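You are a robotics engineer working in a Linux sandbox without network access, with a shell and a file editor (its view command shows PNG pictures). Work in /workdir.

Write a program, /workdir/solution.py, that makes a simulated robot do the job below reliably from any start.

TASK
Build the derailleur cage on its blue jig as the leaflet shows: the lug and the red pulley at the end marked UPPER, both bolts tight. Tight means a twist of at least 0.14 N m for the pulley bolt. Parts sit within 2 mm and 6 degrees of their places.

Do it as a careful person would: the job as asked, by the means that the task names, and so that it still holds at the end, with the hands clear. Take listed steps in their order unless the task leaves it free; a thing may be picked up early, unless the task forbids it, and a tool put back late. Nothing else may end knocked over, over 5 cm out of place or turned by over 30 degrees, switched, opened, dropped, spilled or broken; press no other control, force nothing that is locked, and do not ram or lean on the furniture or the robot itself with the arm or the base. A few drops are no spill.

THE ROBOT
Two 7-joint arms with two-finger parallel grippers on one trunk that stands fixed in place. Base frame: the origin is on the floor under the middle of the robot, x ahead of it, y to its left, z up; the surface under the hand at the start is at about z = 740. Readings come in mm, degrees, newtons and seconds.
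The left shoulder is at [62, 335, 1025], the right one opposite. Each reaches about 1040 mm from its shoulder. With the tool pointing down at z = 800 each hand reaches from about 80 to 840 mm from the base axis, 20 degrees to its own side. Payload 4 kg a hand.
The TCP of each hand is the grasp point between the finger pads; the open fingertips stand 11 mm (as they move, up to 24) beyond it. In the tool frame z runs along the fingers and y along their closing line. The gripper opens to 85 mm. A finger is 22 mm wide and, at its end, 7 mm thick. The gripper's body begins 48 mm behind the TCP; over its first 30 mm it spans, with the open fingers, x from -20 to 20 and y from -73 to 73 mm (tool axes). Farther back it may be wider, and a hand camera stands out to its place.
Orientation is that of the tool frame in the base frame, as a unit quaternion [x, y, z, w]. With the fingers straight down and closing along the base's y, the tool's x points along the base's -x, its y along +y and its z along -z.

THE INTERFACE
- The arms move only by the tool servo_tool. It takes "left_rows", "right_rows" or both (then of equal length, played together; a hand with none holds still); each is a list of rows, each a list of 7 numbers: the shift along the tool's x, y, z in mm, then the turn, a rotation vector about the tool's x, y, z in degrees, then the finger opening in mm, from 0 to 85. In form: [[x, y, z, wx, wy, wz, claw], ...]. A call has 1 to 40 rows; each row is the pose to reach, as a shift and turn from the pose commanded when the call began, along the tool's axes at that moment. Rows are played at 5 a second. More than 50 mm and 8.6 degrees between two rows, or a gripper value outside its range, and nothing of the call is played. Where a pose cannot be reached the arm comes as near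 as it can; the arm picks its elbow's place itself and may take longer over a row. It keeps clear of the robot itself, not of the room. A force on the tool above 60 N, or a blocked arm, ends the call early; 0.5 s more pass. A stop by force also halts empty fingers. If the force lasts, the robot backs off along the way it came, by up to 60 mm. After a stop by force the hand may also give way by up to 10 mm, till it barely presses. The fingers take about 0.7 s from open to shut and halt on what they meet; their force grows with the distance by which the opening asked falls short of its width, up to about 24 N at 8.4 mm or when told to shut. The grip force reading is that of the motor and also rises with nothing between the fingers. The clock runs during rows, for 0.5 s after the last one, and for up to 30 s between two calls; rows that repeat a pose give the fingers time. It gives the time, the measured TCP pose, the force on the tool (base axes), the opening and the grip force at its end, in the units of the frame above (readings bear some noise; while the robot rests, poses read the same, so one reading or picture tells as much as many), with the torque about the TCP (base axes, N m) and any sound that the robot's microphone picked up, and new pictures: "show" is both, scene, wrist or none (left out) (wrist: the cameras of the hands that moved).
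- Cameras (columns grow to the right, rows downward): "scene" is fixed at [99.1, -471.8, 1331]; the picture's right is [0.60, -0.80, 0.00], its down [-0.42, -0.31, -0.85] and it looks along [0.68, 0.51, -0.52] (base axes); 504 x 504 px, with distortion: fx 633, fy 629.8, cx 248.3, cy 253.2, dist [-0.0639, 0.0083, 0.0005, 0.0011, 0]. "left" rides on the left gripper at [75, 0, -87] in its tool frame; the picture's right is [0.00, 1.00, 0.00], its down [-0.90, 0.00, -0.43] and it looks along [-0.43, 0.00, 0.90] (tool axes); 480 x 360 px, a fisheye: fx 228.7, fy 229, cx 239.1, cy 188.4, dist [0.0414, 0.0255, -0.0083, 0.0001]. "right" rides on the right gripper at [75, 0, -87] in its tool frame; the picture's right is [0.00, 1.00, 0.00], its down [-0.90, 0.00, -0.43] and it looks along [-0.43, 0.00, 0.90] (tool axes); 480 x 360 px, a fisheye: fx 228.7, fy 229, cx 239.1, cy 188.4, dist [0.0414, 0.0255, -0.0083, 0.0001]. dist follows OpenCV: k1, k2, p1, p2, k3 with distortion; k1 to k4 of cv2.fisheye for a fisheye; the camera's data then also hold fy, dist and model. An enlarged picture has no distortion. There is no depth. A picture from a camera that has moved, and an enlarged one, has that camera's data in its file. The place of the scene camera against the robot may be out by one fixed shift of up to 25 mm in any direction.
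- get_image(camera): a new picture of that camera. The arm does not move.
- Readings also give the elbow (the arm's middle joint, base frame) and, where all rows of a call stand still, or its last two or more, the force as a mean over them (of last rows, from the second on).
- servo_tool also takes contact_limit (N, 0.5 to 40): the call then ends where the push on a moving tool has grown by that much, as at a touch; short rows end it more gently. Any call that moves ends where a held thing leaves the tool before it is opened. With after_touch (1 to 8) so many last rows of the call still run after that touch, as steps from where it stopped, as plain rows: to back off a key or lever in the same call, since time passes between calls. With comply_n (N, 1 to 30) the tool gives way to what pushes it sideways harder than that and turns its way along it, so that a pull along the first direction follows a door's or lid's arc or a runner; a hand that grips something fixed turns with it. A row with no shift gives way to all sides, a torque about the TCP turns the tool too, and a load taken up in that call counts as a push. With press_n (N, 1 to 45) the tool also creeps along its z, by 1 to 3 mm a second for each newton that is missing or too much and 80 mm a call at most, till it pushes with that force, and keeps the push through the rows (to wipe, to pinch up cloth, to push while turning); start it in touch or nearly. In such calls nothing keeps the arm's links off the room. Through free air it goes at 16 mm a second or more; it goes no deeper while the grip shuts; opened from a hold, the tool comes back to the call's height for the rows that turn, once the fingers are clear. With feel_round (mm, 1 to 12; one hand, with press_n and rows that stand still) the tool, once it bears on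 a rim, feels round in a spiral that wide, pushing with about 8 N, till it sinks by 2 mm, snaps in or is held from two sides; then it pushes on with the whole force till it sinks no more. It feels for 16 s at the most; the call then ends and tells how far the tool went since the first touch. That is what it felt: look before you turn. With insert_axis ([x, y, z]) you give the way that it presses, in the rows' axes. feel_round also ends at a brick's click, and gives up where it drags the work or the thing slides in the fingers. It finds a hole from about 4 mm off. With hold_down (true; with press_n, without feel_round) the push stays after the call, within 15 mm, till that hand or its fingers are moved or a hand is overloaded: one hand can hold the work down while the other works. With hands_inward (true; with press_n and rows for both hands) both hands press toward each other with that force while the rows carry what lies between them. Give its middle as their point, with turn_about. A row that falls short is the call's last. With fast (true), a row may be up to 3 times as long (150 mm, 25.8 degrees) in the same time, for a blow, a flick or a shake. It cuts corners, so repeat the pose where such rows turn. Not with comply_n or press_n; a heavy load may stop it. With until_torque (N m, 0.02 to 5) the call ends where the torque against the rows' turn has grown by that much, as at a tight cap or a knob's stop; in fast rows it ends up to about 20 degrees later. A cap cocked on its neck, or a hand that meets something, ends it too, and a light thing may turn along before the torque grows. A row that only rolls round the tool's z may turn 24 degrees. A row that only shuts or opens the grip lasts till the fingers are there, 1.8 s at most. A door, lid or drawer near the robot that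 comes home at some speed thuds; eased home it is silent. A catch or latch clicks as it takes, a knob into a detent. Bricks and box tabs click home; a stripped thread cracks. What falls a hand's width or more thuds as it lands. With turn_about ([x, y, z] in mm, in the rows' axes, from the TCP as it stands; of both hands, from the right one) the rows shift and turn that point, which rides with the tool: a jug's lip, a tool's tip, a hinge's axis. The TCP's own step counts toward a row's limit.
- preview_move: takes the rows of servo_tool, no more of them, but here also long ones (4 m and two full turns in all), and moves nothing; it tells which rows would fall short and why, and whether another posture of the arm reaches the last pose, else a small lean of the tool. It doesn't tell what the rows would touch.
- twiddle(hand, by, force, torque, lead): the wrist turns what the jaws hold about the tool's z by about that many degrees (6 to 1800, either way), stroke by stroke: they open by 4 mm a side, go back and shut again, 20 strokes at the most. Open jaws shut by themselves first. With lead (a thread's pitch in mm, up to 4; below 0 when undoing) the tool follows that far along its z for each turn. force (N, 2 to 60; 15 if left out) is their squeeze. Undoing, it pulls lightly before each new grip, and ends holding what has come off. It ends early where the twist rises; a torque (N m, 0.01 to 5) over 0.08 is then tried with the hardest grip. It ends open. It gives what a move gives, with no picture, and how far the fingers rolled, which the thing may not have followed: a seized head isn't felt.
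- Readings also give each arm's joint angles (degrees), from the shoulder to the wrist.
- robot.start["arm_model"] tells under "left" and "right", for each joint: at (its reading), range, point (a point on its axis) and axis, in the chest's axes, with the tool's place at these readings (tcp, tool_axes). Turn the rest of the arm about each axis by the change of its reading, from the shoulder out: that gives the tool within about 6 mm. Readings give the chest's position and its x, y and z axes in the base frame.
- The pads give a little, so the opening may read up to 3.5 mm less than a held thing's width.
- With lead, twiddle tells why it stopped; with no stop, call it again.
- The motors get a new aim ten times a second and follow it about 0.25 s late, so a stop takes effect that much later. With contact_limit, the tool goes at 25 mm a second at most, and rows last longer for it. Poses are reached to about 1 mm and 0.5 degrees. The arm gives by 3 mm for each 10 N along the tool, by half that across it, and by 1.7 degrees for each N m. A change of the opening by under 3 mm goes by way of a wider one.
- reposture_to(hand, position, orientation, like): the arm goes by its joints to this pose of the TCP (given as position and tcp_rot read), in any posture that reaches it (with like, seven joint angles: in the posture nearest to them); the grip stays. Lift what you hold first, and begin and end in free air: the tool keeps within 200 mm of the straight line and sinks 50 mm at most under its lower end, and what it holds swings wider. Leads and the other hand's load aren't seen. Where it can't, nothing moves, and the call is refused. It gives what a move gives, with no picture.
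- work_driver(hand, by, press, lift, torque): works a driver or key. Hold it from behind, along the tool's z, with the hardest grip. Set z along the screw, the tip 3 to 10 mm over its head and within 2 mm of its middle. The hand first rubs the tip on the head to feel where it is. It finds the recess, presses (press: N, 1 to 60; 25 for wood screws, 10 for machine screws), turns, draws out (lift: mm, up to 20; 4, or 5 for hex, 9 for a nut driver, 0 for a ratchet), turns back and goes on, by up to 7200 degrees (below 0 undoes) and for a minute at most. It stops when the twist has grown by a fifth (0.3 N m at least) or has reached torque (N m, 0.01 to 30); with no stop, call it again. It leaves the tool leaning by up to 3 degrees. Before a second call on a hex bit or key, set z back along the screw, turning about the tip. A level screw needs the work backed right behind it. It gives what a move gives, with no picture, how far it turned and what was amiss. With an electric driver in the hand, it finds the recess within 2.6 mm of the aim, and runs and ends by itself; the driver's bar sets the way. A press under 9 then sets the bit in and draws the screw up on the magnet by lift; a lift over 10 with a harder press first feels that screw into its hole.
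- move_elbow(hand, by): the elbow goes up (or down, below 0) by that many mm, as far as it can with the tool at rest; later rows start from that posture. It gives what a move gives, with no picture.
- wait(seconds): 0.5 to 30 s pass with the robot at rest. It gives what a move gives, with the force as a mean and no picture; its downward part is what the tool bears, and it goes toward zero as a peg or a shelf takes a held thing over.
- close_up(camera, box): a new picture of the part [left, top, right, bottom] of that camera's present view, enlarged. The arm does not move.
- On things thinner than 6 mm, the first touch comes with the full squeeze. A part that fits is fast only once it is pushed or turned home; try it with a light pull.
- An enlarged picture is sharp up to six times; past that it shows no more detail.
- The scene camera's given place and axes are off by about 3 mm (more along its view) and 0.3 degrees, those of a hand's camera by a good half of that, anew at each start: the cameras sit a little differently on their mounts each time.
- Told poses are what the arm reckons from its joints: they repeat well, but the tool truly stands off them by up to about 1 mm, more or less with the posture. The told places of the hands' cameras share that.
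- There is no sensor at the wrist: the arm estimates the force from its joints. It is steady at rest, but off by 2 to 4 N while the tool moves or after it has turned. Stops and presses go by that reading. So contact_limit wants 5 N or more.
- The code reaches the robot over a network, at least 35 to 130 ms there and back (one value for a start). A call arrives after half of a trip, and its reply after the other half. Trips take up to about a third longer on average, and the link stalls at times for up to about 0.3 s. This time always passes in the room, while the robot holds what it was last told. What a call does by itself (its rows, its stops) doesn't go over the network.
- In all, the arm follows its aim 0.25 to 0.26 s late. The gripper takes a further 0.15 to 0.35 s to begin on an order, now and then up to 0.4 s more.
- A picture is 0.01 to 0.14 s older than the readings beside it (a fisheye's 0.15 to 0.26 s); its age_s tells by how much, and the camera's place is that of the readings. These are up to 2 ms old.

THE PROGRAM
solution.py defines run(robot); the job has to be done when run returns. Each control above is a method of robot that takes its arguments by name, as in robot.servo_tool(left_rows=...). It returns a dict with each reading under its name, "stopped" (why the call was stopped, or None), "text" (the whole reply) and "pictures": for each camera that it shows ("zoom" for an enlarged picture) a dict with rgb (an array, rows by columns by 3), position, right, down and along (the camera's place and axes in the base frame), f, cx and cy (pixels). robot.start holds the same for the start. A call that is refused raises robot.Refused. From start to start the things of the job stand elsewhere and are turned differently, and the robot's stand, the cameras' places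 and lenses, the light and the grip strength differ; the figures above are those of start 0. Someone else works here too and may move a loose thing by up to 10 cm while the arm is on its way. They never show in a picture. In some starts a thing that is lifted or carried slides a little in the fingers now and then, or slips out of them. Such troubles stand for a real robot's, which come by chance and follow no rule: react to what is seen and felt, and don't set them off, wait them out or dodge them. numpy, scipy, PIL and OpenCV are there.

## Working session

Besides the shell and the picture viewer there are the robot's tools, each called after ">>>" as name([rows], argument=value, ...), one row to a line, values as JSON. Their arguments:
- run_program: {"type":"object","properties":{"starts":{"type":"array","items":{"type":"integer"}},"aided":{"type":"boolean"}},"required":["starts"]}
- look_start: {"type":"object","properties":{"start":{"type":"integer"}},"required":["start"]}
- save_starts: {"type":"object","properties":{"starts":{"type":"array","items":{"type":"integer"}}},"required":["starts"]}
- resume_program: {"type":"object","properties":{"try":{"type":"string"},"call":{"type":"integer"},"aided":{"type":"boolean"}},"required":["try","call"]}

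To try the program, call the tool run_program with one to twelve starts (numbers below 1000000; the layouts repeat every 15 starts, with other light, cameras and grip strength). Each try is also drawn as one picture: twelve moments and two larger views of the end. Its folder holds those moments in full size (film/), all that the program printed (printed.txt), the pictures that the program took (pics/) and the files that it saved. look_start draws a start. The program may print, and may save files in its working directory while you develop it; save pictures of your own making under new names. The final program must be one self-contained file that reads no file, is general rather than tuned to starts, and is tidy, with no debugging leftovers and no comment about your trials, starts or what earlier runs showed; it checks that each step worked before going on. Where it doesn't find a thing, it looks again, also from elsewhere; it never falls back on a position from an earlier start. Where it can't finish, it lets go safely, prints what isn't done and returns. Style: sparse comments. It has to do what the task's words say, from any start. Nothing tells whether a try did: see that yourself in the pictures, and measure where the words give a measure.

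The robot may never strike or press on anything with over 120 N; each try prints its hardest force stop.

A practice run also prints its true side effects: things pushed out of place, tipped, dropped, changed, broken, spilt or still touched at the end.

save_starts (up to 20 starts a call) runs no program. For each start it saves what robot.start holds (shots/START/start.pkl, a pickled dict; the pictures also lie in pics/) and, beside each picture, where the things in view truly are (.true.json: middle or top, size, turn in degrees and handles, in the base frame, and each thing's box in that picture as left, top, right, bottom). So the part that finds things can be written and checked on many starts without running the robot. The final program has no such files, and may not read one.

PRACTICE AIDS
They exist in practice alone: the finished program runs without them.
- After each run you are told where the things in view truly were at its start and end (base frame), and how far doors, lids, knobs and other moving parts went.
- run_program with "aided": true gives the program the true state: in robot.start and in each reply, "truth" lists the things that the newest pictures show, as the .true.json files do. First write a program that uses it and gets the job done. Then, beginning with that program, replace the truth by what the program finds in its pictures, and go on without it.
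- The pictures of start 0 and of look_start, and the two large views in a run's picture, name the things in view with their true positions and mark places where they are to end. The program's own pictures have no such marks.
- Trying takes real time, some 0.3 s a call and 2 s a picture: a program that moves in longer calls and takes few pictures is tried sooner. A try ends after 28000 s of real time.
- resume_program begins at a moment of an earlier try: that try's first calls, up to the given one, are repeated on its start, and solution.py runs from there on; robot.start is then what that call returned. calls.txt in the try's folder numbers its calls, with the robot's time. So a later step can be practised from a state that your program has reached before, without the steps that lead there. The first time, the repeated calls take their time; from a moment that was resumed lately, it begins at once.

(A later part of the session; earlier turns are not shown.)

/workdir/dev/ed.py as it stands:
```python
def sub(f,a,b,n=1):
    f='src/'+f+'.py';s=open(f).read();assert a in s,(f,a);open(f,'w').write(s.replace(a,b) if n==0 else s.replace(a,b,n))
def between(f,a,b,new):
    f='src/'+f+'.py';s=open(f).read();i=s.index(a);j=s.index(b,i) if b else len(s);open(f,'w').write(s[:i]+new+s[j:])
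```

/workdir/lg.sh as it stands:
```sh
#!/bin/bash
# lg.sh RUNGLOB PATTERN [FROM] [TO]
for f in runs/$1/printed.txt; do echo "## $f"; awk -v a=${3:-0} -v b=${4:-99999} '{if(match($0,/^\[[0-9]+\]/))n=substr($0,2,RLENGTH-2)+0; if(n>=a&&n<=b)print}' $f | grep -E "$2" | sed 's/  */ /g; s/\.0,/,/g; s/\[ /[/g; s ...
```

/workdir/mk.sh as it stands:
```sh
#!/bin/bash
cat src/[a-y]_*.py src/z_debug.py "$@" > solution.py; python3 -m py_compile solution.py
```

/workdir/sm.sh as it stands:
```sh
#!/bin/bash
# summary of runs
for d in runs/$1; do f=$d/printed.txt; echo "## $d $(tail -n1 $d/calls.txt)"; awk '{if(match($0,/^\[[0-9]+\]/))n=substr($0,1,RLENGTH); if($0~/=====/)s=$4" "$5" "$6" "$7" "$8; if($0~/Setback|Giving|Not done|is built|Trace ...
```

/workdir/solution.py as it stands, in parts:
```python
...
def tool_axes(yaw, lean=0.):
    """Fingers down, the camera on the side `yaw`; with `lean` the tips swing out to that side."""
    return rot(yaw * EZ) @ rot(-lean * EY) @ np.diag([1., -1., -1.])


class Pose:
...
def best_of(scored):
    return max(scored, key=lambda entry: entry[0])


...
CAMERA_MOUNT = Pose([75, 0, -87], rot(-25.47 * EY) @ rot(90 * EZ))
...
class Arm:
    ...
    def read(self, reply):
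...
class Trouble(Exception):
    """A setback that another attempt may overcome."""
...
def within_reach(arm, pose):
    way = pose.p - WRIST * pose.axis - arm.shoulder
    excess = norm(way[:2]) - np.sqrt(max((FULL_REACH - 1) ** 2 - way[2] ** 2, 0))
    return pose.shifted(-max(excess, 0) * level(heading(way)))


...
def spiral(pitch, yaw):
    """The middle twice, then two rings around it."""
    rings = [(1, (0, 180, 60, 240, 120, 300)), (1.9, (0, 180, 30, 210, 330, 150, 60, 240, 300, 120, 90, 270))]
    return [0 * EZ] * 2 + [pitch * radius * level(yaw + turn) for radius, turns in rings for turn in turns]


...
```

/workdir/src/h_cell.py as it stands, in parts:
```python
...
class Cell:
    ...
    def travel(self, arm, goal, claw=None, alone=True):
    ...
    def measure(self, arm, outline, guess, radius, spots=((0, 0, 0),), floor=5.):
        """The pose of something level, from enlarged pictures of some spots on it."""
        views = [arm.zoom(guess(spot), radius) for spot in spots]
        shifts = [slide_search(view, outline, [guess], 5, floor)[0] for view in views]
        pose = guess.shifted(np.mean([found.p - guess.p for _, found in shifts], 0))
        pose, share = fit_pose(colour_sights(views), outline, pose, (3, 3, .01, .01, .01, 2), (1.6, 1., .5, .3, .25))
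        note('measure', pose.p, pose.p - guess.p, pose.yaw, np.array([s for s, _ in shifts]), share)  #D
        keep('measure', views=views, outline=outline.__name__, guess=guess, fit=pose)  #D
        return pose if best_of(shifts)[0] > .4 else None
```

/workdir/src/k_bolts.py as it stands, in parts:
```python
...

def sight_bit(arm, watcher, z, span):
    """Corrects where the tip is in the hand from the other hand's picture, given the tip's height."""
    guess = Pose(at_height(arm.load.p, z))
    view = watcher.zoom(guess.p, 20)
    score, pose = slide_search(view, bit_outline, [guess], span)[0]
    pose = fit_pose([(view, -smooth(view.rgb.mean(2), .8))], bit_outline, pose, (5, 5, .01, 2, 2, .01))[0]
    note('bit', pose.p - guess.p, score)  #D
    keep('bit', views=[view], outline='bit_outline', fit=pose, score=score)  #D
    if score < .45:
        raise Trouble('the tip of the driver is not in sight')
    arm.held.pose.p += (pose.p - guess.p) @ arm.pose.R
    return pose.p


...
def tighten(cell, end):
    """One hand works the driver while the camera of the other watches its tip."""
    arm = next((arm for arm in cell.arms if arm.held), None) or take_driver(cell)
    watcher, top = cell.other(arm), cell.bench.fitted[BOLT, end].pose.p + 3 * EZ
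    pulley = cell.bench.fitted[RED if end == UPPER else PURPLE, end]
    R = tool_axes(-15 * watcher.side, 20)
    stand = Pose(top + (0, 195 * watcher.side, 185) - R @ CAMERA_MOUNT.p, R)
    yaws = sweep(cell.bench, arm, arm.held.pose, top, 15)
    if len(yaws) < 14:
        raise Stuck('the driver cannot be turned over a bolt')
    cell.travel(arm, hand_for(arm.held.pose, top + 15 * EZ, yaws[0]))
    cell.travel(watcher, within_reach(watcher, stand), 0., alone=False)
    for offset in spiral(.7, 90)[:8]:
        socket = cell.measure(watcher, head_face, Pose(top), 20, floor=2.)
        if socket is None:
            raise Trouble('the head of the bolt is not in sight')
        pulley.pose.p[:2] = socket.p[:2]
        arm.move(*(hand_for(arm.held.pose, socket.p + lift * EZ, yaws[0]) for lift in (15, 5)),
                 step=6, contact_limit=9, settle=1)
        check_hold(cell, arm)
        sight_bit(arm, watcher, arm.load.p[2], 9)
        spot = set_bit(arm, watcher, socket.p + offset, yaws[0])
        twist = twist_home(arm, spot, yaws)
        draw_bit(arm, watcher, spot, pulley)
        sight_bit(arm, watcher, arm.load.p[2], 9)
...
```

```bash
cd /workdir; cat > /tmp/p.py <<'EOF'
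exec(open('dev/ed.py').read())
sub('src/h_cell.py', "return pose if best_of(shifts)[0] > .4 else None", "return pose if best_of(shifts)[0] > .3 + floor / 50 else None")
sub('src/k_bolts.py', '''def sight_bit(arm''', '''def sight_head(cell, watcher, top):
    R = tool_axes(-15 * watcher.side, 20)
    for x, y, z in ((0, 195, 185), (-45, 195, 165), (35, 200, 210)):
        stand = Pose(top + (x, y * watcher.side, z) - R @ CAMERA_MOUNT.p, R)
        cell.travel(watcher, within_reach(watcher, stand), 0., alone=False)
        socket = cell.measure(watcher, head_face, Pose(top), 20, floor=2.)
        if socket:
            return socket
    raise Trouble('the head of the bolt is not in sight')


def sight_bit(arm''')
sub('src/k_bolts.py', '''    R = tool_axes(-15 * watcher.side, 20)
    stand = Pose(top + (0, 195 * watcher.side, 185) - R @ CAMERA_MOUNT.p, R)
    yaws''', '''    yaws''')
sub('src/k_bolts.py', '''    cell.travel(watcher, within_reach(watcher, stand), 0., alone=False)
    for offset in spiral(.7, 90)[:8]:
        socket = cell.measure(watcher, head_face, Pose(top), 20, floor=2.)
        if socket is None:
            raise Trouble('the head of the bolt is not in sight')
''', '''    for offset in spiral(.7, 90)[:8]:
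        socket = sight_head(cell, watcher, top)
''')
EOF
python3 /tmp/p.py; ./mk.sh dev/none.py; grep -n "sight_head" solution.py; du -sh runs; df -h /workdir | tail -1
```

```text
2.6G	runs
/dev/vda        252G  4.0G   78G   5% /Traceback (most recent call last):
  File "/tmp/p.py", line 2, in <module>
    sub('src/h_cell.py', "return pose if best_of(shifts)[0] > .4 else None", "return pose if best_of(shifts)[0] > .3 + floor / 50 else None")
    ~~~^^^^^^^^^^^^^^^^^^^^^^^^^^^^^^^^^^^^^^^^^^^^^^^^^^^^^^^^^^^^^^^^^^^^^^^^^^^^^^^^^^^^^^^^^^^^^^^^^^^^^^^^^^^^^^^^^^^^^^^^^^^^^^^^^^^^^^
  File "<string>", line 2, in sub
FileNotFoundError: [Errno 2] No such file or directory: 'src/src/h_cell.py.py'
```

```bash
cd /workdir; cat dev/ed.py; sed -i "s#'src/h_cell.py'#'h_cell'#; s#'src/k_bolts.py'#'k_bolts'#" /tmp/p.py; python3 /tmp/p.py; ./mk.sh dev/none.py; grep -n "sight_head" solution.py
```

```text
def sub(f,a,b,n=1):
    f='src/'+f+'.py';s=open(f).read();assert a in s,(f,a);open(f,'w').write(s.replace(a,b) if n==0 else s.replace(a,b,n))
def between(f,a,b,new):
    f='src/'+f+'.py';s=open(f).read();i=s.index(a);j=s.index(b,i) if b else len(s);open(f,'w').write(s[:i]+new+s[j:])
1701:def sight_head(cell, watcher, top):
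1790:        socket = sight_head(cell, watcher, top)
```

>>> run_program(starts=[0,2,4,6,8,11,13,9], aided=true)

```text
start 0: the program ran to its end; ended at 699 s after 601 calls; force stops 0; side effects: none; picture: runs/035_start0/film.png
truly, at the start (base frame, mm): outer cage plate middle [651.0, 164.0, 767.0], turned -90.0 degrees; inner cage plate middle [739.0, 167.0, 761.0], turned -95.0 degrees; upper pulley middle [708.0, -165.0, 762.0], turned -90.0 degrees; pulley bush middle [660.0, -165.0, 762.0], turned -90.0 degrees; dust shield middle [626.0, -148.0, 761.0], turned -90.0 degrees; dust shield middle [626.0, -224.0, 761.0], turned -90.0 degrees; lower pulley middle [708.0, -243.0, 762.0], turned -90.0 degrees; pulley bush middle [662.0, -192.0, 750.0], turned -94.0 degrees; dust shield middle [626.0, -186.0, 761.0], turned -90.0 degrees; dust shield middle [626.0, -262.0, 761.0], turned -90.0 degrees; pulley bolt middle [808.0, -134.0, 747.0], turned -80.0 degrees; nineteen tooth sprocket middle [628.0, -406.0, 788.0], turned 90.0 degrees; seventeen tooth sprocket middle [683.0, -406.0, 784.0], turned 90.0 degrees; fifteen tooth sprocket middle [628.0, -522.0, 780.0], turned 90.0 degrees; twenty-five tooth sprocket middle [737.0, -407.0, 801.0], turned 90.0 degrees; twenty-one tooth sprocket middle [683.0, -522.0, 793.0], turned 90.0 degrees
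truly, at the end (base frame, mm): outer cage plate middle [691.0, -15.0, 781.0], turned -90.0 degrees; inner cage plate middle [688.0, -19.0, 787.0], turned -90.0 degrees; upper pulley middle [688.0, 27.0, 781.0], turned -48.0 degrees; pulley bush middle [688.0, 27.0, 781.0], turned -90.0 degrees; dust shield middle [688.0, -65.0, 778.0], turned -90.0 degrees; dust shield middle [688.0, 27.0, 785.0], turned -73.0 degrees; lower pulley middle [688.0, -65.0, 781.0], turned 0.0 degrees; pulley bush middle [688.0, -65.0, 781.0], turned -90.0 degrees; dust shield middle [688.0, 27.0, 778.0], turned -71.0 degrees; dust shield middle [688.0, -66.0, 785.0], turned -105.0 degrees; pulley bolt middle [688.0, 26.0, 787.0], turned -50.0 degrees; pulley bolt middle [546.0, -13.0, 743.0], turned -57.0 degrees; nineteen tooth sprocket middle [628.0, -406.0, 788.0], turned 90.0 degrees; fifteen tooth sprocket middle [628.0, -522.0, 780.0], turned 90.0 degrees; seventeen tooth sprocket middle [683.0, -406.0, 784.0], turned 90.0 degrees; twenty-one tooth sprocket middle [683.0, -522.0, 793.0], turned 90.0 degrees
                                                                                                                                                                                                                                                                                                                                                                                                                                                                                                                                                                                                                                                                                                                                                                                                                                                                                                                                                                                                                                                                                                                                                                                                                                                                                                                                     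                                                                                                                                                                                                                                                                                                                                                                                                                                                                                                                                                                                                                                                                                                                                                                                                                                                                                                                                                                                                                                                                                                                                                                                                                                                             .

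start 2: the program ran to its end; ended at 437 s after 293 calls; force stops 0; side effects: none; picture: runs/035_start2/film.png
truly, at the start (base frame, mm): outer cage plate middle [551.0, 164.0, 767.0], turned -90.0 degrees; inner cage plate middle [668.0, 163.0, 756.0], turned -90.0 degrees; upper pulley middle [608.0, -165.0, 762.0], turned -90.0 degrees; pulley bush middle [562.0, -177.0, 750.0], turned -92.0 degrees; dust shield middle [526.0, -148.0, 761.0], turned -90.0 degrees; dust shield middle [526.0, -224.0, 761.0], turned -90.0 degrees; lower pulley middle [608.0, -243.0, 762.0], turned -90.0 degrees; pulley bush middle [560.0, -245.0, 762.0], turned -90.0 degrees; dust shield middle [526.0, -186.0, 761.0], turned -90.0 degrees; dust shield middle [526.0, -262.0, 761.0], turned -90.0 degrees; pulley bolt middle [718.0, -55.0, 747.0], turned -84.0 degrees; nineteen tooth sprocket middle [528.0, -406.0, 788.0], turned 90.0 degrees; seventeen tooth sprocket middle [583.0, -406.0, 784.0], turned 90.0 degrees; twenty-five tooth sprocket middle [637.0, -407.0, 801.0], turned 90.0 degrees; hex driver middle [668.0, -253.0, 815.0], turned -90.0 degrees; fifteen tooth sprocket middle [528.0, -522.0, 780.0], turned 90.0 degrees
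truly, at the end (base frame, mm): outer cage plate middle [591.0, -15.0, 781.0], turned -89.0 degrees; inner cage plate middle [668.0, 163.0, 761.0], turned -90.0 degrees; upper pulley middle [588.0, 26.0, 781.0], turned -64.0 degrees; dust shield middle [589.0, -66.0, 778.0], turned -88.0 degrees; dust shield middle [587.0, 26.0, 778.0], turned -70.0 degrees; lower pulley middle [590.0, -66.0, 781.0], turned 1.0 degrees; pulley bush middle [587.0, 26.0, 781.0], turned -89.0 degrees; dust shield middle [587.0, 27.0, 785.0], turned -74.0 degrees; dust shield middle [589.0, -65.0, 785.0], turned -91.0 degrees; pulley bolt middle [718.0, -55.0, 747.0], turned -84.0 degrees; pulley bolt middle [762.0, -202.0, 747.0], turned 124.0 degrees; nineteen tooth sprocket middle [528.0, -406.0, 788.0], turned 90.0 degrees; seventeen tooth sprocket middle [583.0, -406.0, 784.0], turned 90.0 degrees; fifteen tooth sprocket middle [528.0, -522.0, 780.0], turned 90.0 degrees; twenty-five tooth sprocket middle [637.0, -407.0, 801.0], turned 90.0 degrees; twenty-one tooth sprocket middle [583.0, -522.0, 793.0], turned 90.0 degrees
                                                                                                                                                                                                                                                                                                                                                                                                                                                                                                                                                                                                                                                                                                                                                                                                                                                                                                                                                                                                                                                                                                                                                                                                                                                                                                                     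                                                                                                                                                                                                                                                                                                                                                                                                                                                                                                                                                                                                                                                                                                                                                                                                                                                                                                                                                                                                                                                                                                                                                                                                                                                                             .

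start 4: the program ran to its end; ended at 1059 s after 798 calls; force stops 0; side effects: none; picture: runs/035_start4/film.png
truly, at the start (base frame, mm): outer cage plate middle [601.0, 214.0, 767.0], turned -90.0 degrees; inner cage plate middle [688.0, 215.0, 761.0], turned -94.0 degrees; upper pulley middle [658.0, -115.0, 762.0], turned -90.0 degrees; pulley bush middle [610.0, -137.0, 750.0], turned 91.0 degrees; dust shield middle [576.0, -98.0, 761.0], turned -90.0 degrees; dust shield middle [576.0, -174.0, 761.0], turned -90.0 degrees; lower pulley middle [658.0, -193.0, 762.0], turned -90.0 degrees; pulley bush middle [604.0, -172.0, 750.0], turned 116.0 degrees; dust shield middle [576.0, -136.0, 761.0], turned -90.0 degrees; dust shield middle [582.0, -246.0, 741.0], turned -91.0 degrees; pulley bolt middle [783.0, -42.0, 747.0], turned -128.0 degrees; pulley bolt middle [774.0, -109.0, 747.0], turned -40.0 degrees; nineteen tooth sprocket middle [578.0, -356.0, 788.0], turned 90.0 degrees; hex driver middle [718.0, -203.0, 815.0], turned -90.0 degrees; seventeen tooth sprocket middle [633.0, -356.0, 784.0], turned 90.0 degrees; twenty-five tooth sprocket middle [687.0, -357.0, 801.0], turned 90.0 degrees
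truly, at the end (base frame, mm): outer cage plate middle [641.0, 35.0, 781.0], turned -90.0 degrees; inner cage plate middle [638.0, 31.0, 787.0], turned -90.0 degrees; upper pulley middle [638.0, 77.0, 781.0], turned -66.0 degrees; lower pulley middle [637.0, -15.0, 781.0], turned -3.0 degrees; pulley bolt middle [638.0, 76.0, 787.0], turned -131.0 degrees; pulley bolt middle [638.0, -16.0, 787.0], turned -42.0 degrees; nineteen tooth sprocket middle [578.0, -356.0, 788.0], turned 90.0 degrees; fifteen tooth sprocket middle [578.0, -472.0, 780.0], turned 90.0 degrees; seventeen tooth sprocket middle [633.0, -356.0, 784.0], turned 90.0 degrees; twenty-one tooth sprocket middle [633.0, -472.0, 793.0], turned 90.0 degrees; twenty-five tooth sprocket middle [687.0, -357.0, 801.0], turned 90.0 degrees; twenty-three tooth sprocket middle [688.0, -472.0, 797.0], turned 90.0 degrees; hex driver middle [716.0, -203.0, 816.0], turned -10.0 degrees
                                                                                                                                                                                                                                                                                                                                                                                                                                                                                                                                                                                                                                                                                                                                                                                                                                                                                                                                                                                                                                                                                                                                                                                                                                                                                                                                                                                                                                                                                                    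                                                                                                                                                                                                                                                                                                                                                                                                                                                                                                                                                                                                                                                                                                                                                                                                                                                                                                                                                                                                                                                                                              .

start 6: the program ran to its end; ended at 421 s after 494 calls; force stops 0; side effects: none; picture: runs/035_start6/film.png
truly, at the start (base frame, mm): outer cage plate middle [601.0, 164.0, 767.0], turned -90.0 degrees; inner cage plate middle [690.0, 167.0, 761.0], turned -93.0 degrees; upper pulley middle [658.0, -165.0, 762.0], turned -90.0 degrees; pulley bush middle [610.0, -165.0, 762.0], turned -90.0 degrees; dust shield middle [576.0, -148.0, 761.0], turned -90.0 degrees; dust shield middle [576.0, -224.0, 761.0], turned -90.0 degrees; lower pulley middle [658.0, -243.0, 762.0], turned -90.0 degrees; pulley bush middle [610.0, -245.0, 762.0], turned -90.0 degrees; dust shield middle [576.0, -186.0, 761.0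], turned -90.0 degrees; dust shield middle [579.0, -273.0, 756.0], turned -96.0 degrees; pulley bolt middle [734.0, -80.0, 747.0], turned -23.0 degrees; pulley bolt middle [801.0, -179.0, 747.0], turned 130.0 degrees; nineteen tooth sprocket middle [578.0, -406.0, 788.0], turned 90.0 degrees; seventeen tooth sprocket middle [633.0, -406.0, 784.0], turned 90.0 degrees; hex driver middle [718.0, -253.0, 815.0], turned -90.0 degrees; twenty-five tooth sprocket middle [687.0, -407.0, 801.0], turned 90.0 degrees
truly, at the end (base frame, mm): outer cage plate middle [641.0, -15.0, 781.0], turned -89.0 degrees; inner cage plate middle [690.0, 167.0, 761.0], turned -93.0 degrees; upper pulley middle [637.0, 27.0, 781.0], turned -65.0 degrees; pulley bush middle [637.0, 26.0, 781.0], turned -89.0 degrees; dust shield middle [638.0, -66.0, 778.0], turned -89.0 degrees; dust shield middle [637.0, 27.0, 785.0], turned -74.0 degrees; lower pulley middle [638.0, -66.0, 781.0], turned 0.0 degrees; pulley bush middle [638.0, -66.0, 781.0], turned -89.0 degrees; dust shield middle [637.0, 26.0, 778.0], turned -73.0 degrees; dust shield middle [583.0, -272.0, 758.0], turned -93.0 degrees; pulley bolt middle [734.0, -80.0, 747.0], turned -23.0 degrees; pulley bolt middle [801.0, -179.0, 747.0], turned 130.0 degrees; nineteen tooth sprocket middle [578.0, -406.0, 788.0], turned 90.0 degrees; seventeen tooth sprocket middle [633.0, -406.0, 784.0], turned 90.0 degrees; fifteen tooth sprocket middle [578.0, -522.0, 780.0], turned 90.0 degrees; twenty-one tooth sprocket middle [633.0, -522.0, 793.0], turned 90.0 degrees
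                                                                                                                                                                                                                                                                                                                                                                                                                                                                                                                                                                                                                                                                                                                                                                                                                                                                                                                                                                                                                                                                                                                                                                                                                                                                                                                                                                                                                                                                                                                                                                                                                                                                                                                                                                                                                                                                                                                                                                                                                                                                                                                                                                                                                                                                                                                                                                                                                                                                                                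                                                                                                  .

start 8: the program ran to its end; ended at 943 s after 581 calls; force stops 0; side effects: none; picture: runs/035_start8/film.png
truly, at the start (base frame, mm): outer cage plate middle [651.0, 214.0, 767.0], turned -90.0 degrees; inner cage plate middle [743.0, 215.0, 761.0], turned -90.0 degrees; upper pulley middle [708.0, -115.0, 762.0], turned -90.0 degrees; pulley bush middle [659.0, -100.0, 750.0], turned -84.0 degrees; dust shield middle [626.0, -98.0, 761.0], turned -90.0 degrees; dust shield middle [626.0, -174.0, 761.0], turned -90.0 degrees; lower pulley middle [708.0, -193.0, 762.0], turned -90.0 degrees; pulley bush middle [660.0, -195.0, 762.0], turned -90.0 degrees; dust shield middle [643.0, -132.0, 749.0], turned -91.0 degrees; dust shield middle [626.0, -212.0, 761.0], turned -90.0 degrees; pulley bolt middle [756.0, -108.0, 755.0], turned 179.0 degrees; pulley bolt middle [775.0, -152.0, 755.0], turned 146.0 degrees; nineteen tooth sprocket middle [628.0, -356.0, 788.0], turned 90.0 degrees; seventeen tooth sprocket middle [683.0, -356.0, 784.0], turned 90.0 degrees; hex driver middle [768.0, -203.0, 815.0], turned -90.0 degrees; twenty-five tooth sprocket middle [737.0, -357.0, 801.0], turned 90.0 degrees
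truly, at the end (base frame, mm): outer cage plate middle [691.0, 34.0, 781.0], turned -90.0 degrees; inner cage plate middle [688.0, 30.0, 787.0], turned -90.0 degrees; upper pulley middle [687.0, 76.0, 781.0], turned -63.0 degrees; lower pulley middle [688.0, -16.0, 781.0], turned 0.0 degrees; pulley bolt middle [688.0, 76.0, 787.0], turned 179.0 degrees; pulley bolt middle [688.0, -16.0, 787.0], turned 161.0 degrees; nineteen tooth sprocket middle [628.0, -356.0, 788.0], turned 90.0 degrees; fifteen tooth sprocket middle [628.0, -472.0, 780.0], turned 90.0 degrees; seventeen tooth sprocket middle [683.0, -356.0, 784.0], turned 90.0 degrees; twenty-one tooth sprocket middle [683.0, -472.0, 793.0], turned 90.0 degrees; twenty-five tooth sprocket middle [737.0, -357.0, 801.0], turned 90.0 degrees; twenty-three tooth sprocket middle [738.0, -472.0, 797.0], turned 90.0 degrees; hex driver middle [768.0, -202.0, 815.0], turned -91.0 degrees
                                                                                                                                                                                                                                                                                                                                                                                                                                                                                                                                                                                                                                                                                                                                                                                                                                                                                                                                                                                                                                                                                                                                                                                                                                                                                                                                                                                                                                                                                                      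                                                                                                                                                                                                                                                                                                                                                                                                                                                                                                                                                                                                                                                                                                                                                                                                                                                                                                                                                                                                                                                                                            .

start 11: the program ran to its end; ended at 894 s after 547 calls; force stops 0; side effects: none; picture: runs/035_start11/film.png
truly, at the start (base frame, mm): outer cage plate middle [601.0, 213.0, 767.0], turned -90.0 degrees; inner cage plate middle [679.0, 216.0, 761.0], turned -97.0 degrees; upper pulley middle [658.0, -115.0, 762.0], turned -90.0 degrees; pulley bush middle [609.0, -130.0, 750.0], turned -88.0 degrees; dust shield middle [576.0, -98.0, 761.0], turned -90.0 degrees; dust shield middle [576.0, -174.0, 761.0], turned -90.0 degrees; lower pulley middle [658.0, -193.0, 762.0], turned -90.0 degrees; pulley bush middle [709.0, -159.0, 750.0], turned -68.0 degrees; dust shield middle [576.0, -136.0, 761.0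], turned -90.0 degrees; dust shield middle [576.0, -212.0, 761.0], turned -90.0 degrees; pulley bolt middle [725.0, -73.0, 747.0], turned -72.0 degrees; pulley bolt middle [798.0, -165.0, 747.0], turned 172.0 degrees; nineteen tooth sprocket middle [578.0, -357.0, 788.0], turned 90.0 degrees; seventeen tooth sprocket middle [633.0, -357.0, 784.0], turned 90.0 degrees; hex driver middle [718.0, -203.0, 815.0], turned -90.0 degrees; twenty-five tooth sprocket middle [687.0, -357.0, 801.0], turned 90.0 degrees
truly, at the end (base frame, mm): outer cage plate middle [641.0, 34.0, 781.0], turned -90.0 degrees; inner cage plate middle [638.0, 30.0, 787.0], turned -89.0 degrees; upper pulley middle [638.0, 76.0, 781.0], turned -65.0 degrees; lower pulley middle [638.0, -16.0, 781.0], turned -1.0 degrees; pulley bolt middle [638.0, -16.0, 787.0], turned -123.0 degrees; pulley bolt middle [638.0, 76.0, 787.0], turned -111.0 degrees; nineteen tooth sprocket middle [578.0, -357.0, 788.0], turned 90.0 degrees; fifteen tooth sprocket middle [578.0, -472.0, 780.0], turned 90.0 degrees; seventeen tooth sprocket middle [633.0, -357.0, 784.0], turned 90.0 degrees; twenty-one tooth sprocket middle [633.0, -472.0, 793.0], turned 90.0 degrees; twenty-five tooth sprocket middle [687.0, -357.0, 801.0], turned 90.0 degrees; twenty-three tooth sprocket middle [688.0, -472.0, 797.0], turned 90.0 degrees; hex driver middle [716.0, -204.0, 815.0], turned -68.0 degrees
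                                                                                                                                                                                                                                                                                                                                                                                                                                                                                                                                                                                                                                                                                                                                                                                                                                                                                                                                                                                                                                                                                                                                                                                                                                                                                                                                                                                                                                                                                                                                                                                                                                                                                                                                                                                                                                                                                                                                                                                                                                                                                                                                                                                                                                                                                                                                                                                                                                                                                                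                                                                                                  .

start 13: the program ran to its end; ended at 595 s after 373 calls; force stops 0; side effects: none; picture: runs/035_start13/film.png
truly, at the start (base frame, mm): outer cage plate middle [651.0, 264.0, 767.0], turned -90.0 degrees; inner cage plate middle [721.0, 266.0, 757.0], turned -90.0 degrees; upper pulley middle [708.0, -65.0, 762.0], turned -90.0 degrees; pulley bush middle [660.0, -65.0, 762.0], turned -90.0 degrees; dust shield middle [626.0, -48.0, 761.0], turned -90.0 degrees; dust shield middle [626.0, -124.0, 761.0], turned -88.0 degrees; lower pulley middle [708.0, -143.0, 762.0], turned -90.0 degrees; pulley bush middle [660.0, -145.0, 762.0], turned -90.0 degrees; dust shield middle [626.0, -86.0, 761.0], turned -90.0 degrees; dust shield middle [626.0, -162.0, 761.0], turned -86.0 degrees; pulley bolt middle [759.0, 62.0, 747.0], turned 126.0 degrees; pulley bolt middle [766.0, -2.0, 747.0], turned -118.0 degrees; nineteen tooth sprocket middle [628.0, -306.0, 788.0], turned 90.0 degrees; seventeen tooth sprocket middle [683.0, -306.0, 784.0], turned 90.0 degrees; fifteen tooth sprocket middle [628.0, -422.0, 780.0], turned 90.0 degrees; twenty-five tooth sprocket middle [737.0, -307.0, 801.0], turned 90.0 degrees
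truly, at the end (base frame, mm): outer cage plate middle [691.0, 84.0, 781.0], turned -91.0 degrees; inner cage plate middle [722.0, 266.0, 761.0], turned -90.0 degrees; upper pulley middle [688.0, 126.0, 781.0], turned -148.0 degrees; pulley bush middle [688.0, 126.0, 781.0], turned -74.0 degrees; dust shield middle [688.0, 126.0, 778.0], turned -74.0 degrees; dust shield middle [687.0, 34.0, 785.0], turned -19.0 degrees; lower pulley middle [688.0, 35.0, 781.0], turned -1.0 degrees; pulley bush middle [688.0, 34.0, 781.0], turned -89.0 degrees; dust shield middle [688.0, 34.0, 778.0], turned -108.0 degrees; dust shield middle [688.0, 126.0, 785.0], turned -51.0 degrees; pulley bolt middle [759.0, 62.0, 747.0], turned 126.0 degrees; pulley bolt middle [766.0, -2.0, 747.0], turned -118.0 degrees; nineteen tooth sprocket middle [628.0, -306.0, 788.0], turned 90.0 degrees; fifteen tooth sprocket middle [628.0, -422.0, 780.0], turned 90.0 degrees; twenty-one tooth sprocket middle [683.0, -422.0, 793.0], turned 90.0 degrees; seventeen tooth sprocket middle [683.0, -306.0, 784.0], turned 90.0 degrees
                                                                                                                                                                                                                                                                                                                                                                                                                                                                                                                                                                                                                                                                                                                                                                                                                                                                                                                                                                                                                                                                                                                                                                                                                                                                                                                                    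                                                                                                                                                                                                                                                                                                                                                                                                                                                                                                                                                                                                                                                                                                                                                                                                                                                                                                                                                                                                                                                                                                                                                                                                                                                              .

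start 9: the program ran to its end; ended at 1058 s after 845 calls; force stops 0; side effects: none; picture: runs/035_start9/film.png
truly, at the start (base frame, mm): outer cage plate middle [651.0, 114.0, 767.0], turned -90.0 degrees; inner cage plate middle [738.0, 114.0, 761.0], turned -92.0 degrees; upper pulley middle [708.0, -215.0, 762.0], turned -90.0 degrees; pulley bush middle [660.0, -215.0, 762.0], turned -90.0 degrees; dust shield middle [626.0, -198.0, 761.0], turned -90.0 degrees; dust shield middle [626.0, -274.0, 761.0], turned -90.0 degrees; lower pulley middle [708.0, -293.0, 762.0], turned -90.0 degrees; pulley bush middle [660.0, -295.0, 762.0], turned -90.0 degrees; dust shield middle [626.0, -236.0, 761.0], turned -90.0 degrees; dust shield middle [626.0, -312.0, 761.0], turned -90.0 degrees; pulley bolt middle [757.0, -91.0, 747.0], turned -149.0 degrees; pulley bolt middle [758.0, -219.0, 755.0], turned -91.0 degrees; nineteen tooth sprocket middle [628.0, -456.0, 788.0], turned 90.0 degrees; hex driver middle [768.0, -303.0, 815.0], turned -90.0 degrees; seventeen tooth sprocket middle [683.0, -456.0, 784.0], turned 90.0 degrees; twenty-five tooth sprocket middle [737.0, -457.0, 801.0], turned 90.0 degrees
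truly, at the end (base frame, mm): outer cage plate middle [691.0, -66.0, 781.0], turned -91.0 degrees; inner cage plate middle [688.0, -70.0, 787.0], turned -91.0 degrees; upper pulley middle [689.0, -24.0, 781.0], turned -36.0 degrees; pulley bush middle [689.0, -24.0, 781.0], turned -91.0 degrees; dust shield middle [689.0, -24.0, 778.0], turned -75.0 degrees; dust shield middle [687.0, -116.0, 785.0], turned -108.0 degrees; lower pulley middle [687.0, -116.0, 781.0], turned -2.0 degrees; pulley bush middle [687.0, -116.0, 781.0], turned -108.0 degrees; dust shield middle [687.0, -116.0, 778.0], turned -108.0 degrees; dust shield middle [689.0, -24.0, 785.0], turned -60.0 degrees; pulley bolt middle [689.0, -24.0, 787.0], turned -118.0 degrees; pulley bolt middle [659.0, -117.0, 751.0], turned -73.0 degrees; nineteen tooth sprocket middle [628.0, -456.0, 788.0], turned 90.0 degrees; seventeen tooth sprocket middle [683.0, -456.0, 784.0], turned 90.0 degrees; fifteen tooth sprocket middle [628.0, -572.0, 780.0], turned 90.0 degrees; hex driver middle [768.0, -303.0, 815.0], turned -90.0 degrees
                                                                                                                                                                                                                                                                                                                                                                                                                                                                                                                                                                                                                                                                                                                                                                                                                                                                                                                                                                                                                                                                                                                                                                                                                                                                                                                                     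                                                                                                                                                                                                                                                                                                                                                                                                                                                                                                                                                                                                                                                                                                                                                                                                                                                                                                                                                                                                                                                                                                                                                                                                                                                             .
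```

```bash
cd /workdir; H=22 ./sm.sh '035_*'
```

```text
## runs/035_start0 601 698.9 s servo_tool
[600] Giving up: no bolt was found.
[600] Not done: fitting the bolt at LOWER; screwing in the bolt at LOWER; tightening the bolt at LOWER; tightening the bolt at UPP
## runs/035_start11 547 893.5 s servo_tool
[132] Setback: the fingers missed the bush.
[314] [314] servo_tool stopped in row 9 (left hand): the held thing left the tool; the commanded pose is now the measured one
[314] Setback: the fingers met something while turning the bolt.
[449] A bolt is tight, at about 0.63 N m.
[527] A bolt is tight, at about 0.34 N m.
[546] The cage is built and both bolts are tight.
## runs/035_start13 373 594.5 s servo_tool
2 [206] Setback: the fingers missed the dust shield.
3 [230] Setback: the dust shield looks different from each side.
[313] Setback: the fingers missed the inner plate.
[320] Setback: the inner plate is not where it was seen.
[372] Giving up: no inner plate was found.
[372] Not done: fitting the inner plate; fitting the bolt at UPPER; screwing in the bolt at UPPER; fitting the bolt at LOWER; scre
## runs/035_start2 293 436.7 s servo_tool
[233] Setback: the fingers missed the inner plate.
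[240] Setback: the inner plate is not where it was seen.
[292] Giving up: no inner plate was found.
[292] Not done: fitting the inner plate; fitting the bolt at UPPER; screwing in the bolt at UPPER; fitting the bolt at LOWER; scre
## runs/035_start4 798 1059.3 s servo_tool
[221] [221] servo_tool stopped in row 1 (right hand): the held thing left the tool; the commanded pose is now the measured one
[229] Setback: the dust shield at LOWER does not sit right.
[241] Setback: the dust shield has turned in the fingers.
[272] Setback: the dust shield is not where it was seen.
[326] [326] servo_tool stopped in row 4 (right hand): the held thing left the tool; the commanded pose is now the measured one
[326] Setback: the dust shield is no longer in the fingers.
[358] [358] servo_tool stopped in row 3 (left hand): the held thing left the tool; the commanded pose is now the measured one
[358] Setback: the dust shield is no longer in the fingers.
[390] [390] servo_tool stopped in row 4 (left hand): the held thing left the tool; the commanded pose is now the measured one
[390] Setback: the dust shield is no longer in the fingers.
[417] Setback: the dust shield lies where the fingers cannot take it.
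[675] A bolt is tight, at about 0.41 N m.
[784] A bolt is tight, at about 0.52 N m.
[797] The cage is built and both bolts are tight.
## runs/035_start6 494 420.6 s servo_tool
[218] Setback: the fingers missed the dust shield.
[225] Setback: the dust shield is not where it was seen.
[493] Giving up: no dust shield was found.
[493] Not done: fitting the dust shield at LOWER; fitting the inner plate; fitting the bolt at UPPER; screwing in the bolt at UPPE
## runs/035_start8 581 943.1 s servo_tool
[207] Setback: the dust shield lies where the fingers cannot take it.
[238] [238] servo_tool stopped in row 4 (right hand): the held thing left the tool; the commanded pose is now the measured one
[238] Setback: the dust shield is no longer in the fingers.
[476] A bolt is tight, at about 0.47 N m.
[541] A bolt is tight, at about 0.76 N m.
[580] The cage is built and both bolts are tight.
## runs/035_start9 845 1058.2 s servo_tool
[181] Setback: the red pulley at UPPER does not sit right.
[260] Setback: the red pulley at UPPER does not go on.
2 [291] Setback: the red pulley at UPPER does not sit right.
7 [501] Setback: the fingers missed the bolt.
[577] Setback: the bolt at LOWER does not sit right.
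[577] Setback: the bolt lies where the fingers cannot take it.
[844] Giving up: no bolt was found.
[844] Not done: fitting the bolt at LOWER; screwing in the bolt at LOWER; tightening the bolt at LOWER; tightening the bolt at UPP
```

```bash
cd /workdir; W=170 ./lg.sh '035_start2' '.' 222 250 | head -50; W=170 ./lg.sh '035_start13' 'inner' 0 330 | head -30; cat dev/ov.py dev/t4.py
```

```text
## runs/035_start2/printed.txt
[225] inspect dust shield [1.24 0.58 1.48] 0.0 0.94
[225] T seated dust shield [589 -65 785.0] err [1.1 -0.2 1. ] tilt 0 0 yaw 0 -91.0
[225] ===== fitting the inner plate 29.3
[225] plan inner plate [667.41 164.25 756.6 ] False 1.1 left pick(-90 10) drop(-45 10) local[-0. 0. -6.] open 28 False
[230] inspect inner plate [0.1 -0.65 -0.21] 32.36 0.82
[230] T pre inner plate [668 163 756.0] err [-0.5 0.6 0.4] tilt 32 33 yaw 90 -90.0
[230] plan inner plate [667.51 163.6 756.39] False 0.4 left pick(-90 10) drop(-45 10) local[0. 0. -6.] open 28 False
[233] gripped 2.8 [-0.2 -0.5 3.2] [0.48 -0.2 2.46] [0.27 -0.51 17.93]
Setback: the fingers missed the inner plate.
[235] plan inner plate [667.51 163.6 756.39] False 0.87 left pick(90 10) drop(-45 10) local[0. 0. -6.] open 28 False
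[240] inspect inner plate [7.51 -3.36 -15.52] 39.12 0.35
Setback: the inner plate is not where it was seen.
[245] seen inner plate [738.18 73.78 760.54] 33.16 90.88 0.19
[245] seen inner plate [699.15 143.69 743.22] 36.07 87.91 0.29
[249] seen inner plate [744.11 -40.64 740.61] 36.24 91.0 0.38
[249] seen inner plate [744.3 69.09 741.5 ] 0.0 87.16 0.21
## runs/035_start13/printed.txt
[15] seen inner plate [720.93 265.05 757.93] 41.73 -89.88 0.92
[15] T found inner plate [721 266 757.0] err [-0.1 -1. 0.9] tilt 42 39 yaw -90 -90.0
[306] ===== fitting the inner plate 43.41
[306] plan inner plate [720.93 265.05 757.93] False 0.91 left pick(-90 10) drop(-45 10) local[0. 0. -6.] open 28 False
[310] inspect inner plate [0.49 1.29 -0.53] 38.45 0.82
[310] T pre inner plate [721 266 757.0] err [0.4 0.3 0.4] tilt 38 39 yaw -90 -90.0
[310] plan inner plate [721.42 266.34 757.39] False 0.61 left pick(-90 10) drop(-45 10) local[-0. 0. -6.] open 28 False
Setback: the fingers missed the inner plate.
[315] plan inner plate [721.42 266.34 757.39] False 0.97 left pick(90 10) drop(-45 10) local[-0. 0. -6.] open 28 False
[320] inspect inner plate [1.42 -13.36 -21.18] 32.32 0.1
Setback: the inner plate is not where it was seen.
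[329] seen inner plate [836.54 -2.61 738.79] 37.6 88.46 0.37
[329] seen inner plate [646.41 65.03 744.38] 41.25 -86.88 0.3
exec(open('dev/lib.py').read())
# ov.py RUN n1,n2,.. [size]
ims=[];N=int(os.environ.get('N',200))
for a in sys.argv[1:]:
    run,ns=a.split(':');ns=[int(x) for x in ns.split(',')]
    for d in load(run):
        if d['n'] in ns and 'fit' in d:
            k=KN.get(d.get('kind')) or globals()[d['outline']]
            for v in d['views']:ims.append(overlay(v,k,d['fit'],r=float(os.environ.get('R',0)) or (k.reach+4 if hasattr(k,'reach') else 12),n=N,text=f"{d['n']} {d.get('score',0):.2f} t{tilt_of(d['fit'].axis):.0f}"))
tile(ims,min(len(ims),1600//N))
exec(open('dev/lib.py').read())
class Rb:start=pickle.load(open('shots/0/start.pkl','rb'))
def setup(run,n=0):
    S=load(run);cell=Cell(Rb);B=cell.bench=recognise_bench([d for d in S if 'views' in d][0]['views'])
    for st in STEPS[:n]:B.fitted[st.kind,st.end]=Part(st.kind,B.jig@Pose((st.end*POST_X,0,35.5+st.seat)))
    return S,cell,B
def seat_of(B,step):return B.jig @ Pose((step.end * POST_X, 0, JIG_SEAT + 1.5 + max(step.release, step.seat)+(1.5 if step.kind is BOLT else .5)))
```

```bash
cd /workdir; cat dev/lib.py; N=380 python3 dev/ov.py 035_start2:230,240 035_start13:310,320; W=170 ./lg.sh '035_start13' '.' 310 314; sed -n 231,236p runs/035_start2/calls.txt | cut -c1-200
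```

```text
import glob,pickle,sys,os
for f in sorted(glob.glob('/workdir/src/[a-z]_*.py')): exec(compile(open(f).read(),f,'exec'))
def keep(*a,**k):pass
def _un(x):
    if isinstance(x,tuple) and x and isinstance(x[0],str) and x[0]=='Pose': return Pose(x[1],x[2])
    if isinstance(x,tuple) and x and isinstance(x[0],str) and x[0]=='View':
        v=View.__new__(View);v.__dict__.update(_un(x[1]));v._cache={};return v
    if isinstance(x,dict): return {k:_un(v) for k,v in x.items()}
    if isinstance(x,list): return [_un(v) for v in x]
    return x
def load(pat):
    out=[]
    for fn in sorted(glob.glob(f'/workdir/runs/{pat}/keep.pkl')):
        with open(fn,'rb') as f:
            while True:
                try:n,t,d=pickle.load(f)
                except (EOFError,pickle.UnpicklingError):break
                d=_un(d);d['n']=n;d['tag']=t;d['run']=fn.split('/')[-2];out.append(d)
    return out
def ortho(v,c,hx,hy,res,z=None,grid=None,gain=1):
    X,Y=np.meshgrid(c[0]+hx-np.arange(0,2*hx,res),c[1]+hy-np.arange(0,2*hy,res),indexing='ij')
    u=v.project(np.stack([X,Y,X*0+(c[2] if z is None else z)],-1));im=np.clip(sample(v.rgb,u)*v.inside(u)[...,None].astype(float)*gain,0,255).astype(np.uint8)
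    im=np.ascontiguousarray(im)
    if grid:
        for x in np.arange(-(hx//grid)*grid,hx,grid):
            for y in np.arange(-(hy//grid)*grid,hy,grid): cv2.circle(im,(int(round((hy-y)/res)),int(round((hx-x)/res))),1+(x==0 and y==0),(0,255,0),-1)
    return im
def tile(ims,cols,name='pics/a.png',scale=1):
    h=max(i.shape[0] for i in ims);w=max(i.shape[1] for i in ims)
    W=np.zeros((h*((len(ims)+cols-1)//cols),w*cols,3),np.uint8)
    for k,i in enumerate(ims):
        if i.ndim==2:i=np.repeat(np.clip(i,0,255)[...,None],3,2)
        W[h*(k//cols):h*(k//cols)+i.shape[0],w*(k%cols):w*(k%cols)+i.shape[1]]=i
    if scale!=1:W=cv2.resize(W,None,fx=scale,fy=scale,interpolation=cv2.INTER_AREA if scale<1 else cv2.INTER_CUBIC)
    cv2.imwrite('/workdir/'+name,W[...,::-1])
def draw(v,pts,col=(0,255,0),im=None,text=None):
    im=v.rgb.copy() if im is None else im
    for u in v.project(np.asarray(pts)[:,:3]):
        if v.inside(u):cv2.circle(im,(int(round(u[0])),int(round(u[1]))),1,col,-1)
    if text:cv2.putText(im,text,(4,18),0,.6,(255,255,0),2)
    return im
def crop(v,c,r,n=200):
    s=v.scale(c);u=v.project(c);k=n/(2*r*s)
    im=cv2.warpAffine(v.rgb,np.array([[k,0,n/2-k*u[0]],[0,k,n/2-k*u[1]]]),(n,n),flags=cv2.INTER_CUBIC)
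    cc=(v.centre-u)*k+n/2
    return View(dict(rgb=im,f=v.f[0]*k,fy=v.f[1]*k,cx=cc[0],cy=cc[1]),v.pose,v.hand,v.opening)
def overlay(v,kind,p,r=None,n=240,text=None):
    o=kind.outline if hasattr(kind,'outline') else kind
    w=crop(v,p.p,r or kind.reach+4,n);im=w.rgb.copy()
    for u in w.project(placed(o(p.local(v.pose.p)),p)[:,:3]):
        if w.inside(u,1):im[int(round(u[1])),int(round(u[0]))]=(0,255,0);im[int(round(u[1]))+1,int(round(u[0]))]=(0,160,0)
    if text:cv2.putText(im,text,(3,13),0,.45,(255,255,0),1)
    return im
NM={'dust shield':SHIELD,'pulley bush':BUSH,'pulley bolt':BOLT,'upper pulley':RED,'lower pulley':PURPLE,'outer cage plate':OUTER,'inner cage plate':INNER}
KN={k.name:k for k in [*NM.values(),HEAD,DRIVER]}
## runs/035_start13/printed.txt
[310] inspect inner plate [0.49 1.29 -0.53] 38.45 0.82
[310] T pre inner plate [721 266 757.0] err [0.4 0.3 0.4] tilt 38 39 yaw -90 -90.0
[310] plan inner plate [721.42 266.34 757.39] False 0.61 left pick(-90 10) drop(-45 10) local[-0. 0. -6.] open 28 False
[313] gripped 2.9 [0.6 -0.1 1.7] [0.38 0.26 1.56] [0.21 -0.06 18.63]
Setback: the fingers missed the inner plate.
231 309.9 s servo_tool
232 311.9 s servo_tool
233 313.4 s servo_tool
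234 315.2 s servo_tool
235 316.3 s servo_tool
236 321.4 s servo_tool
```

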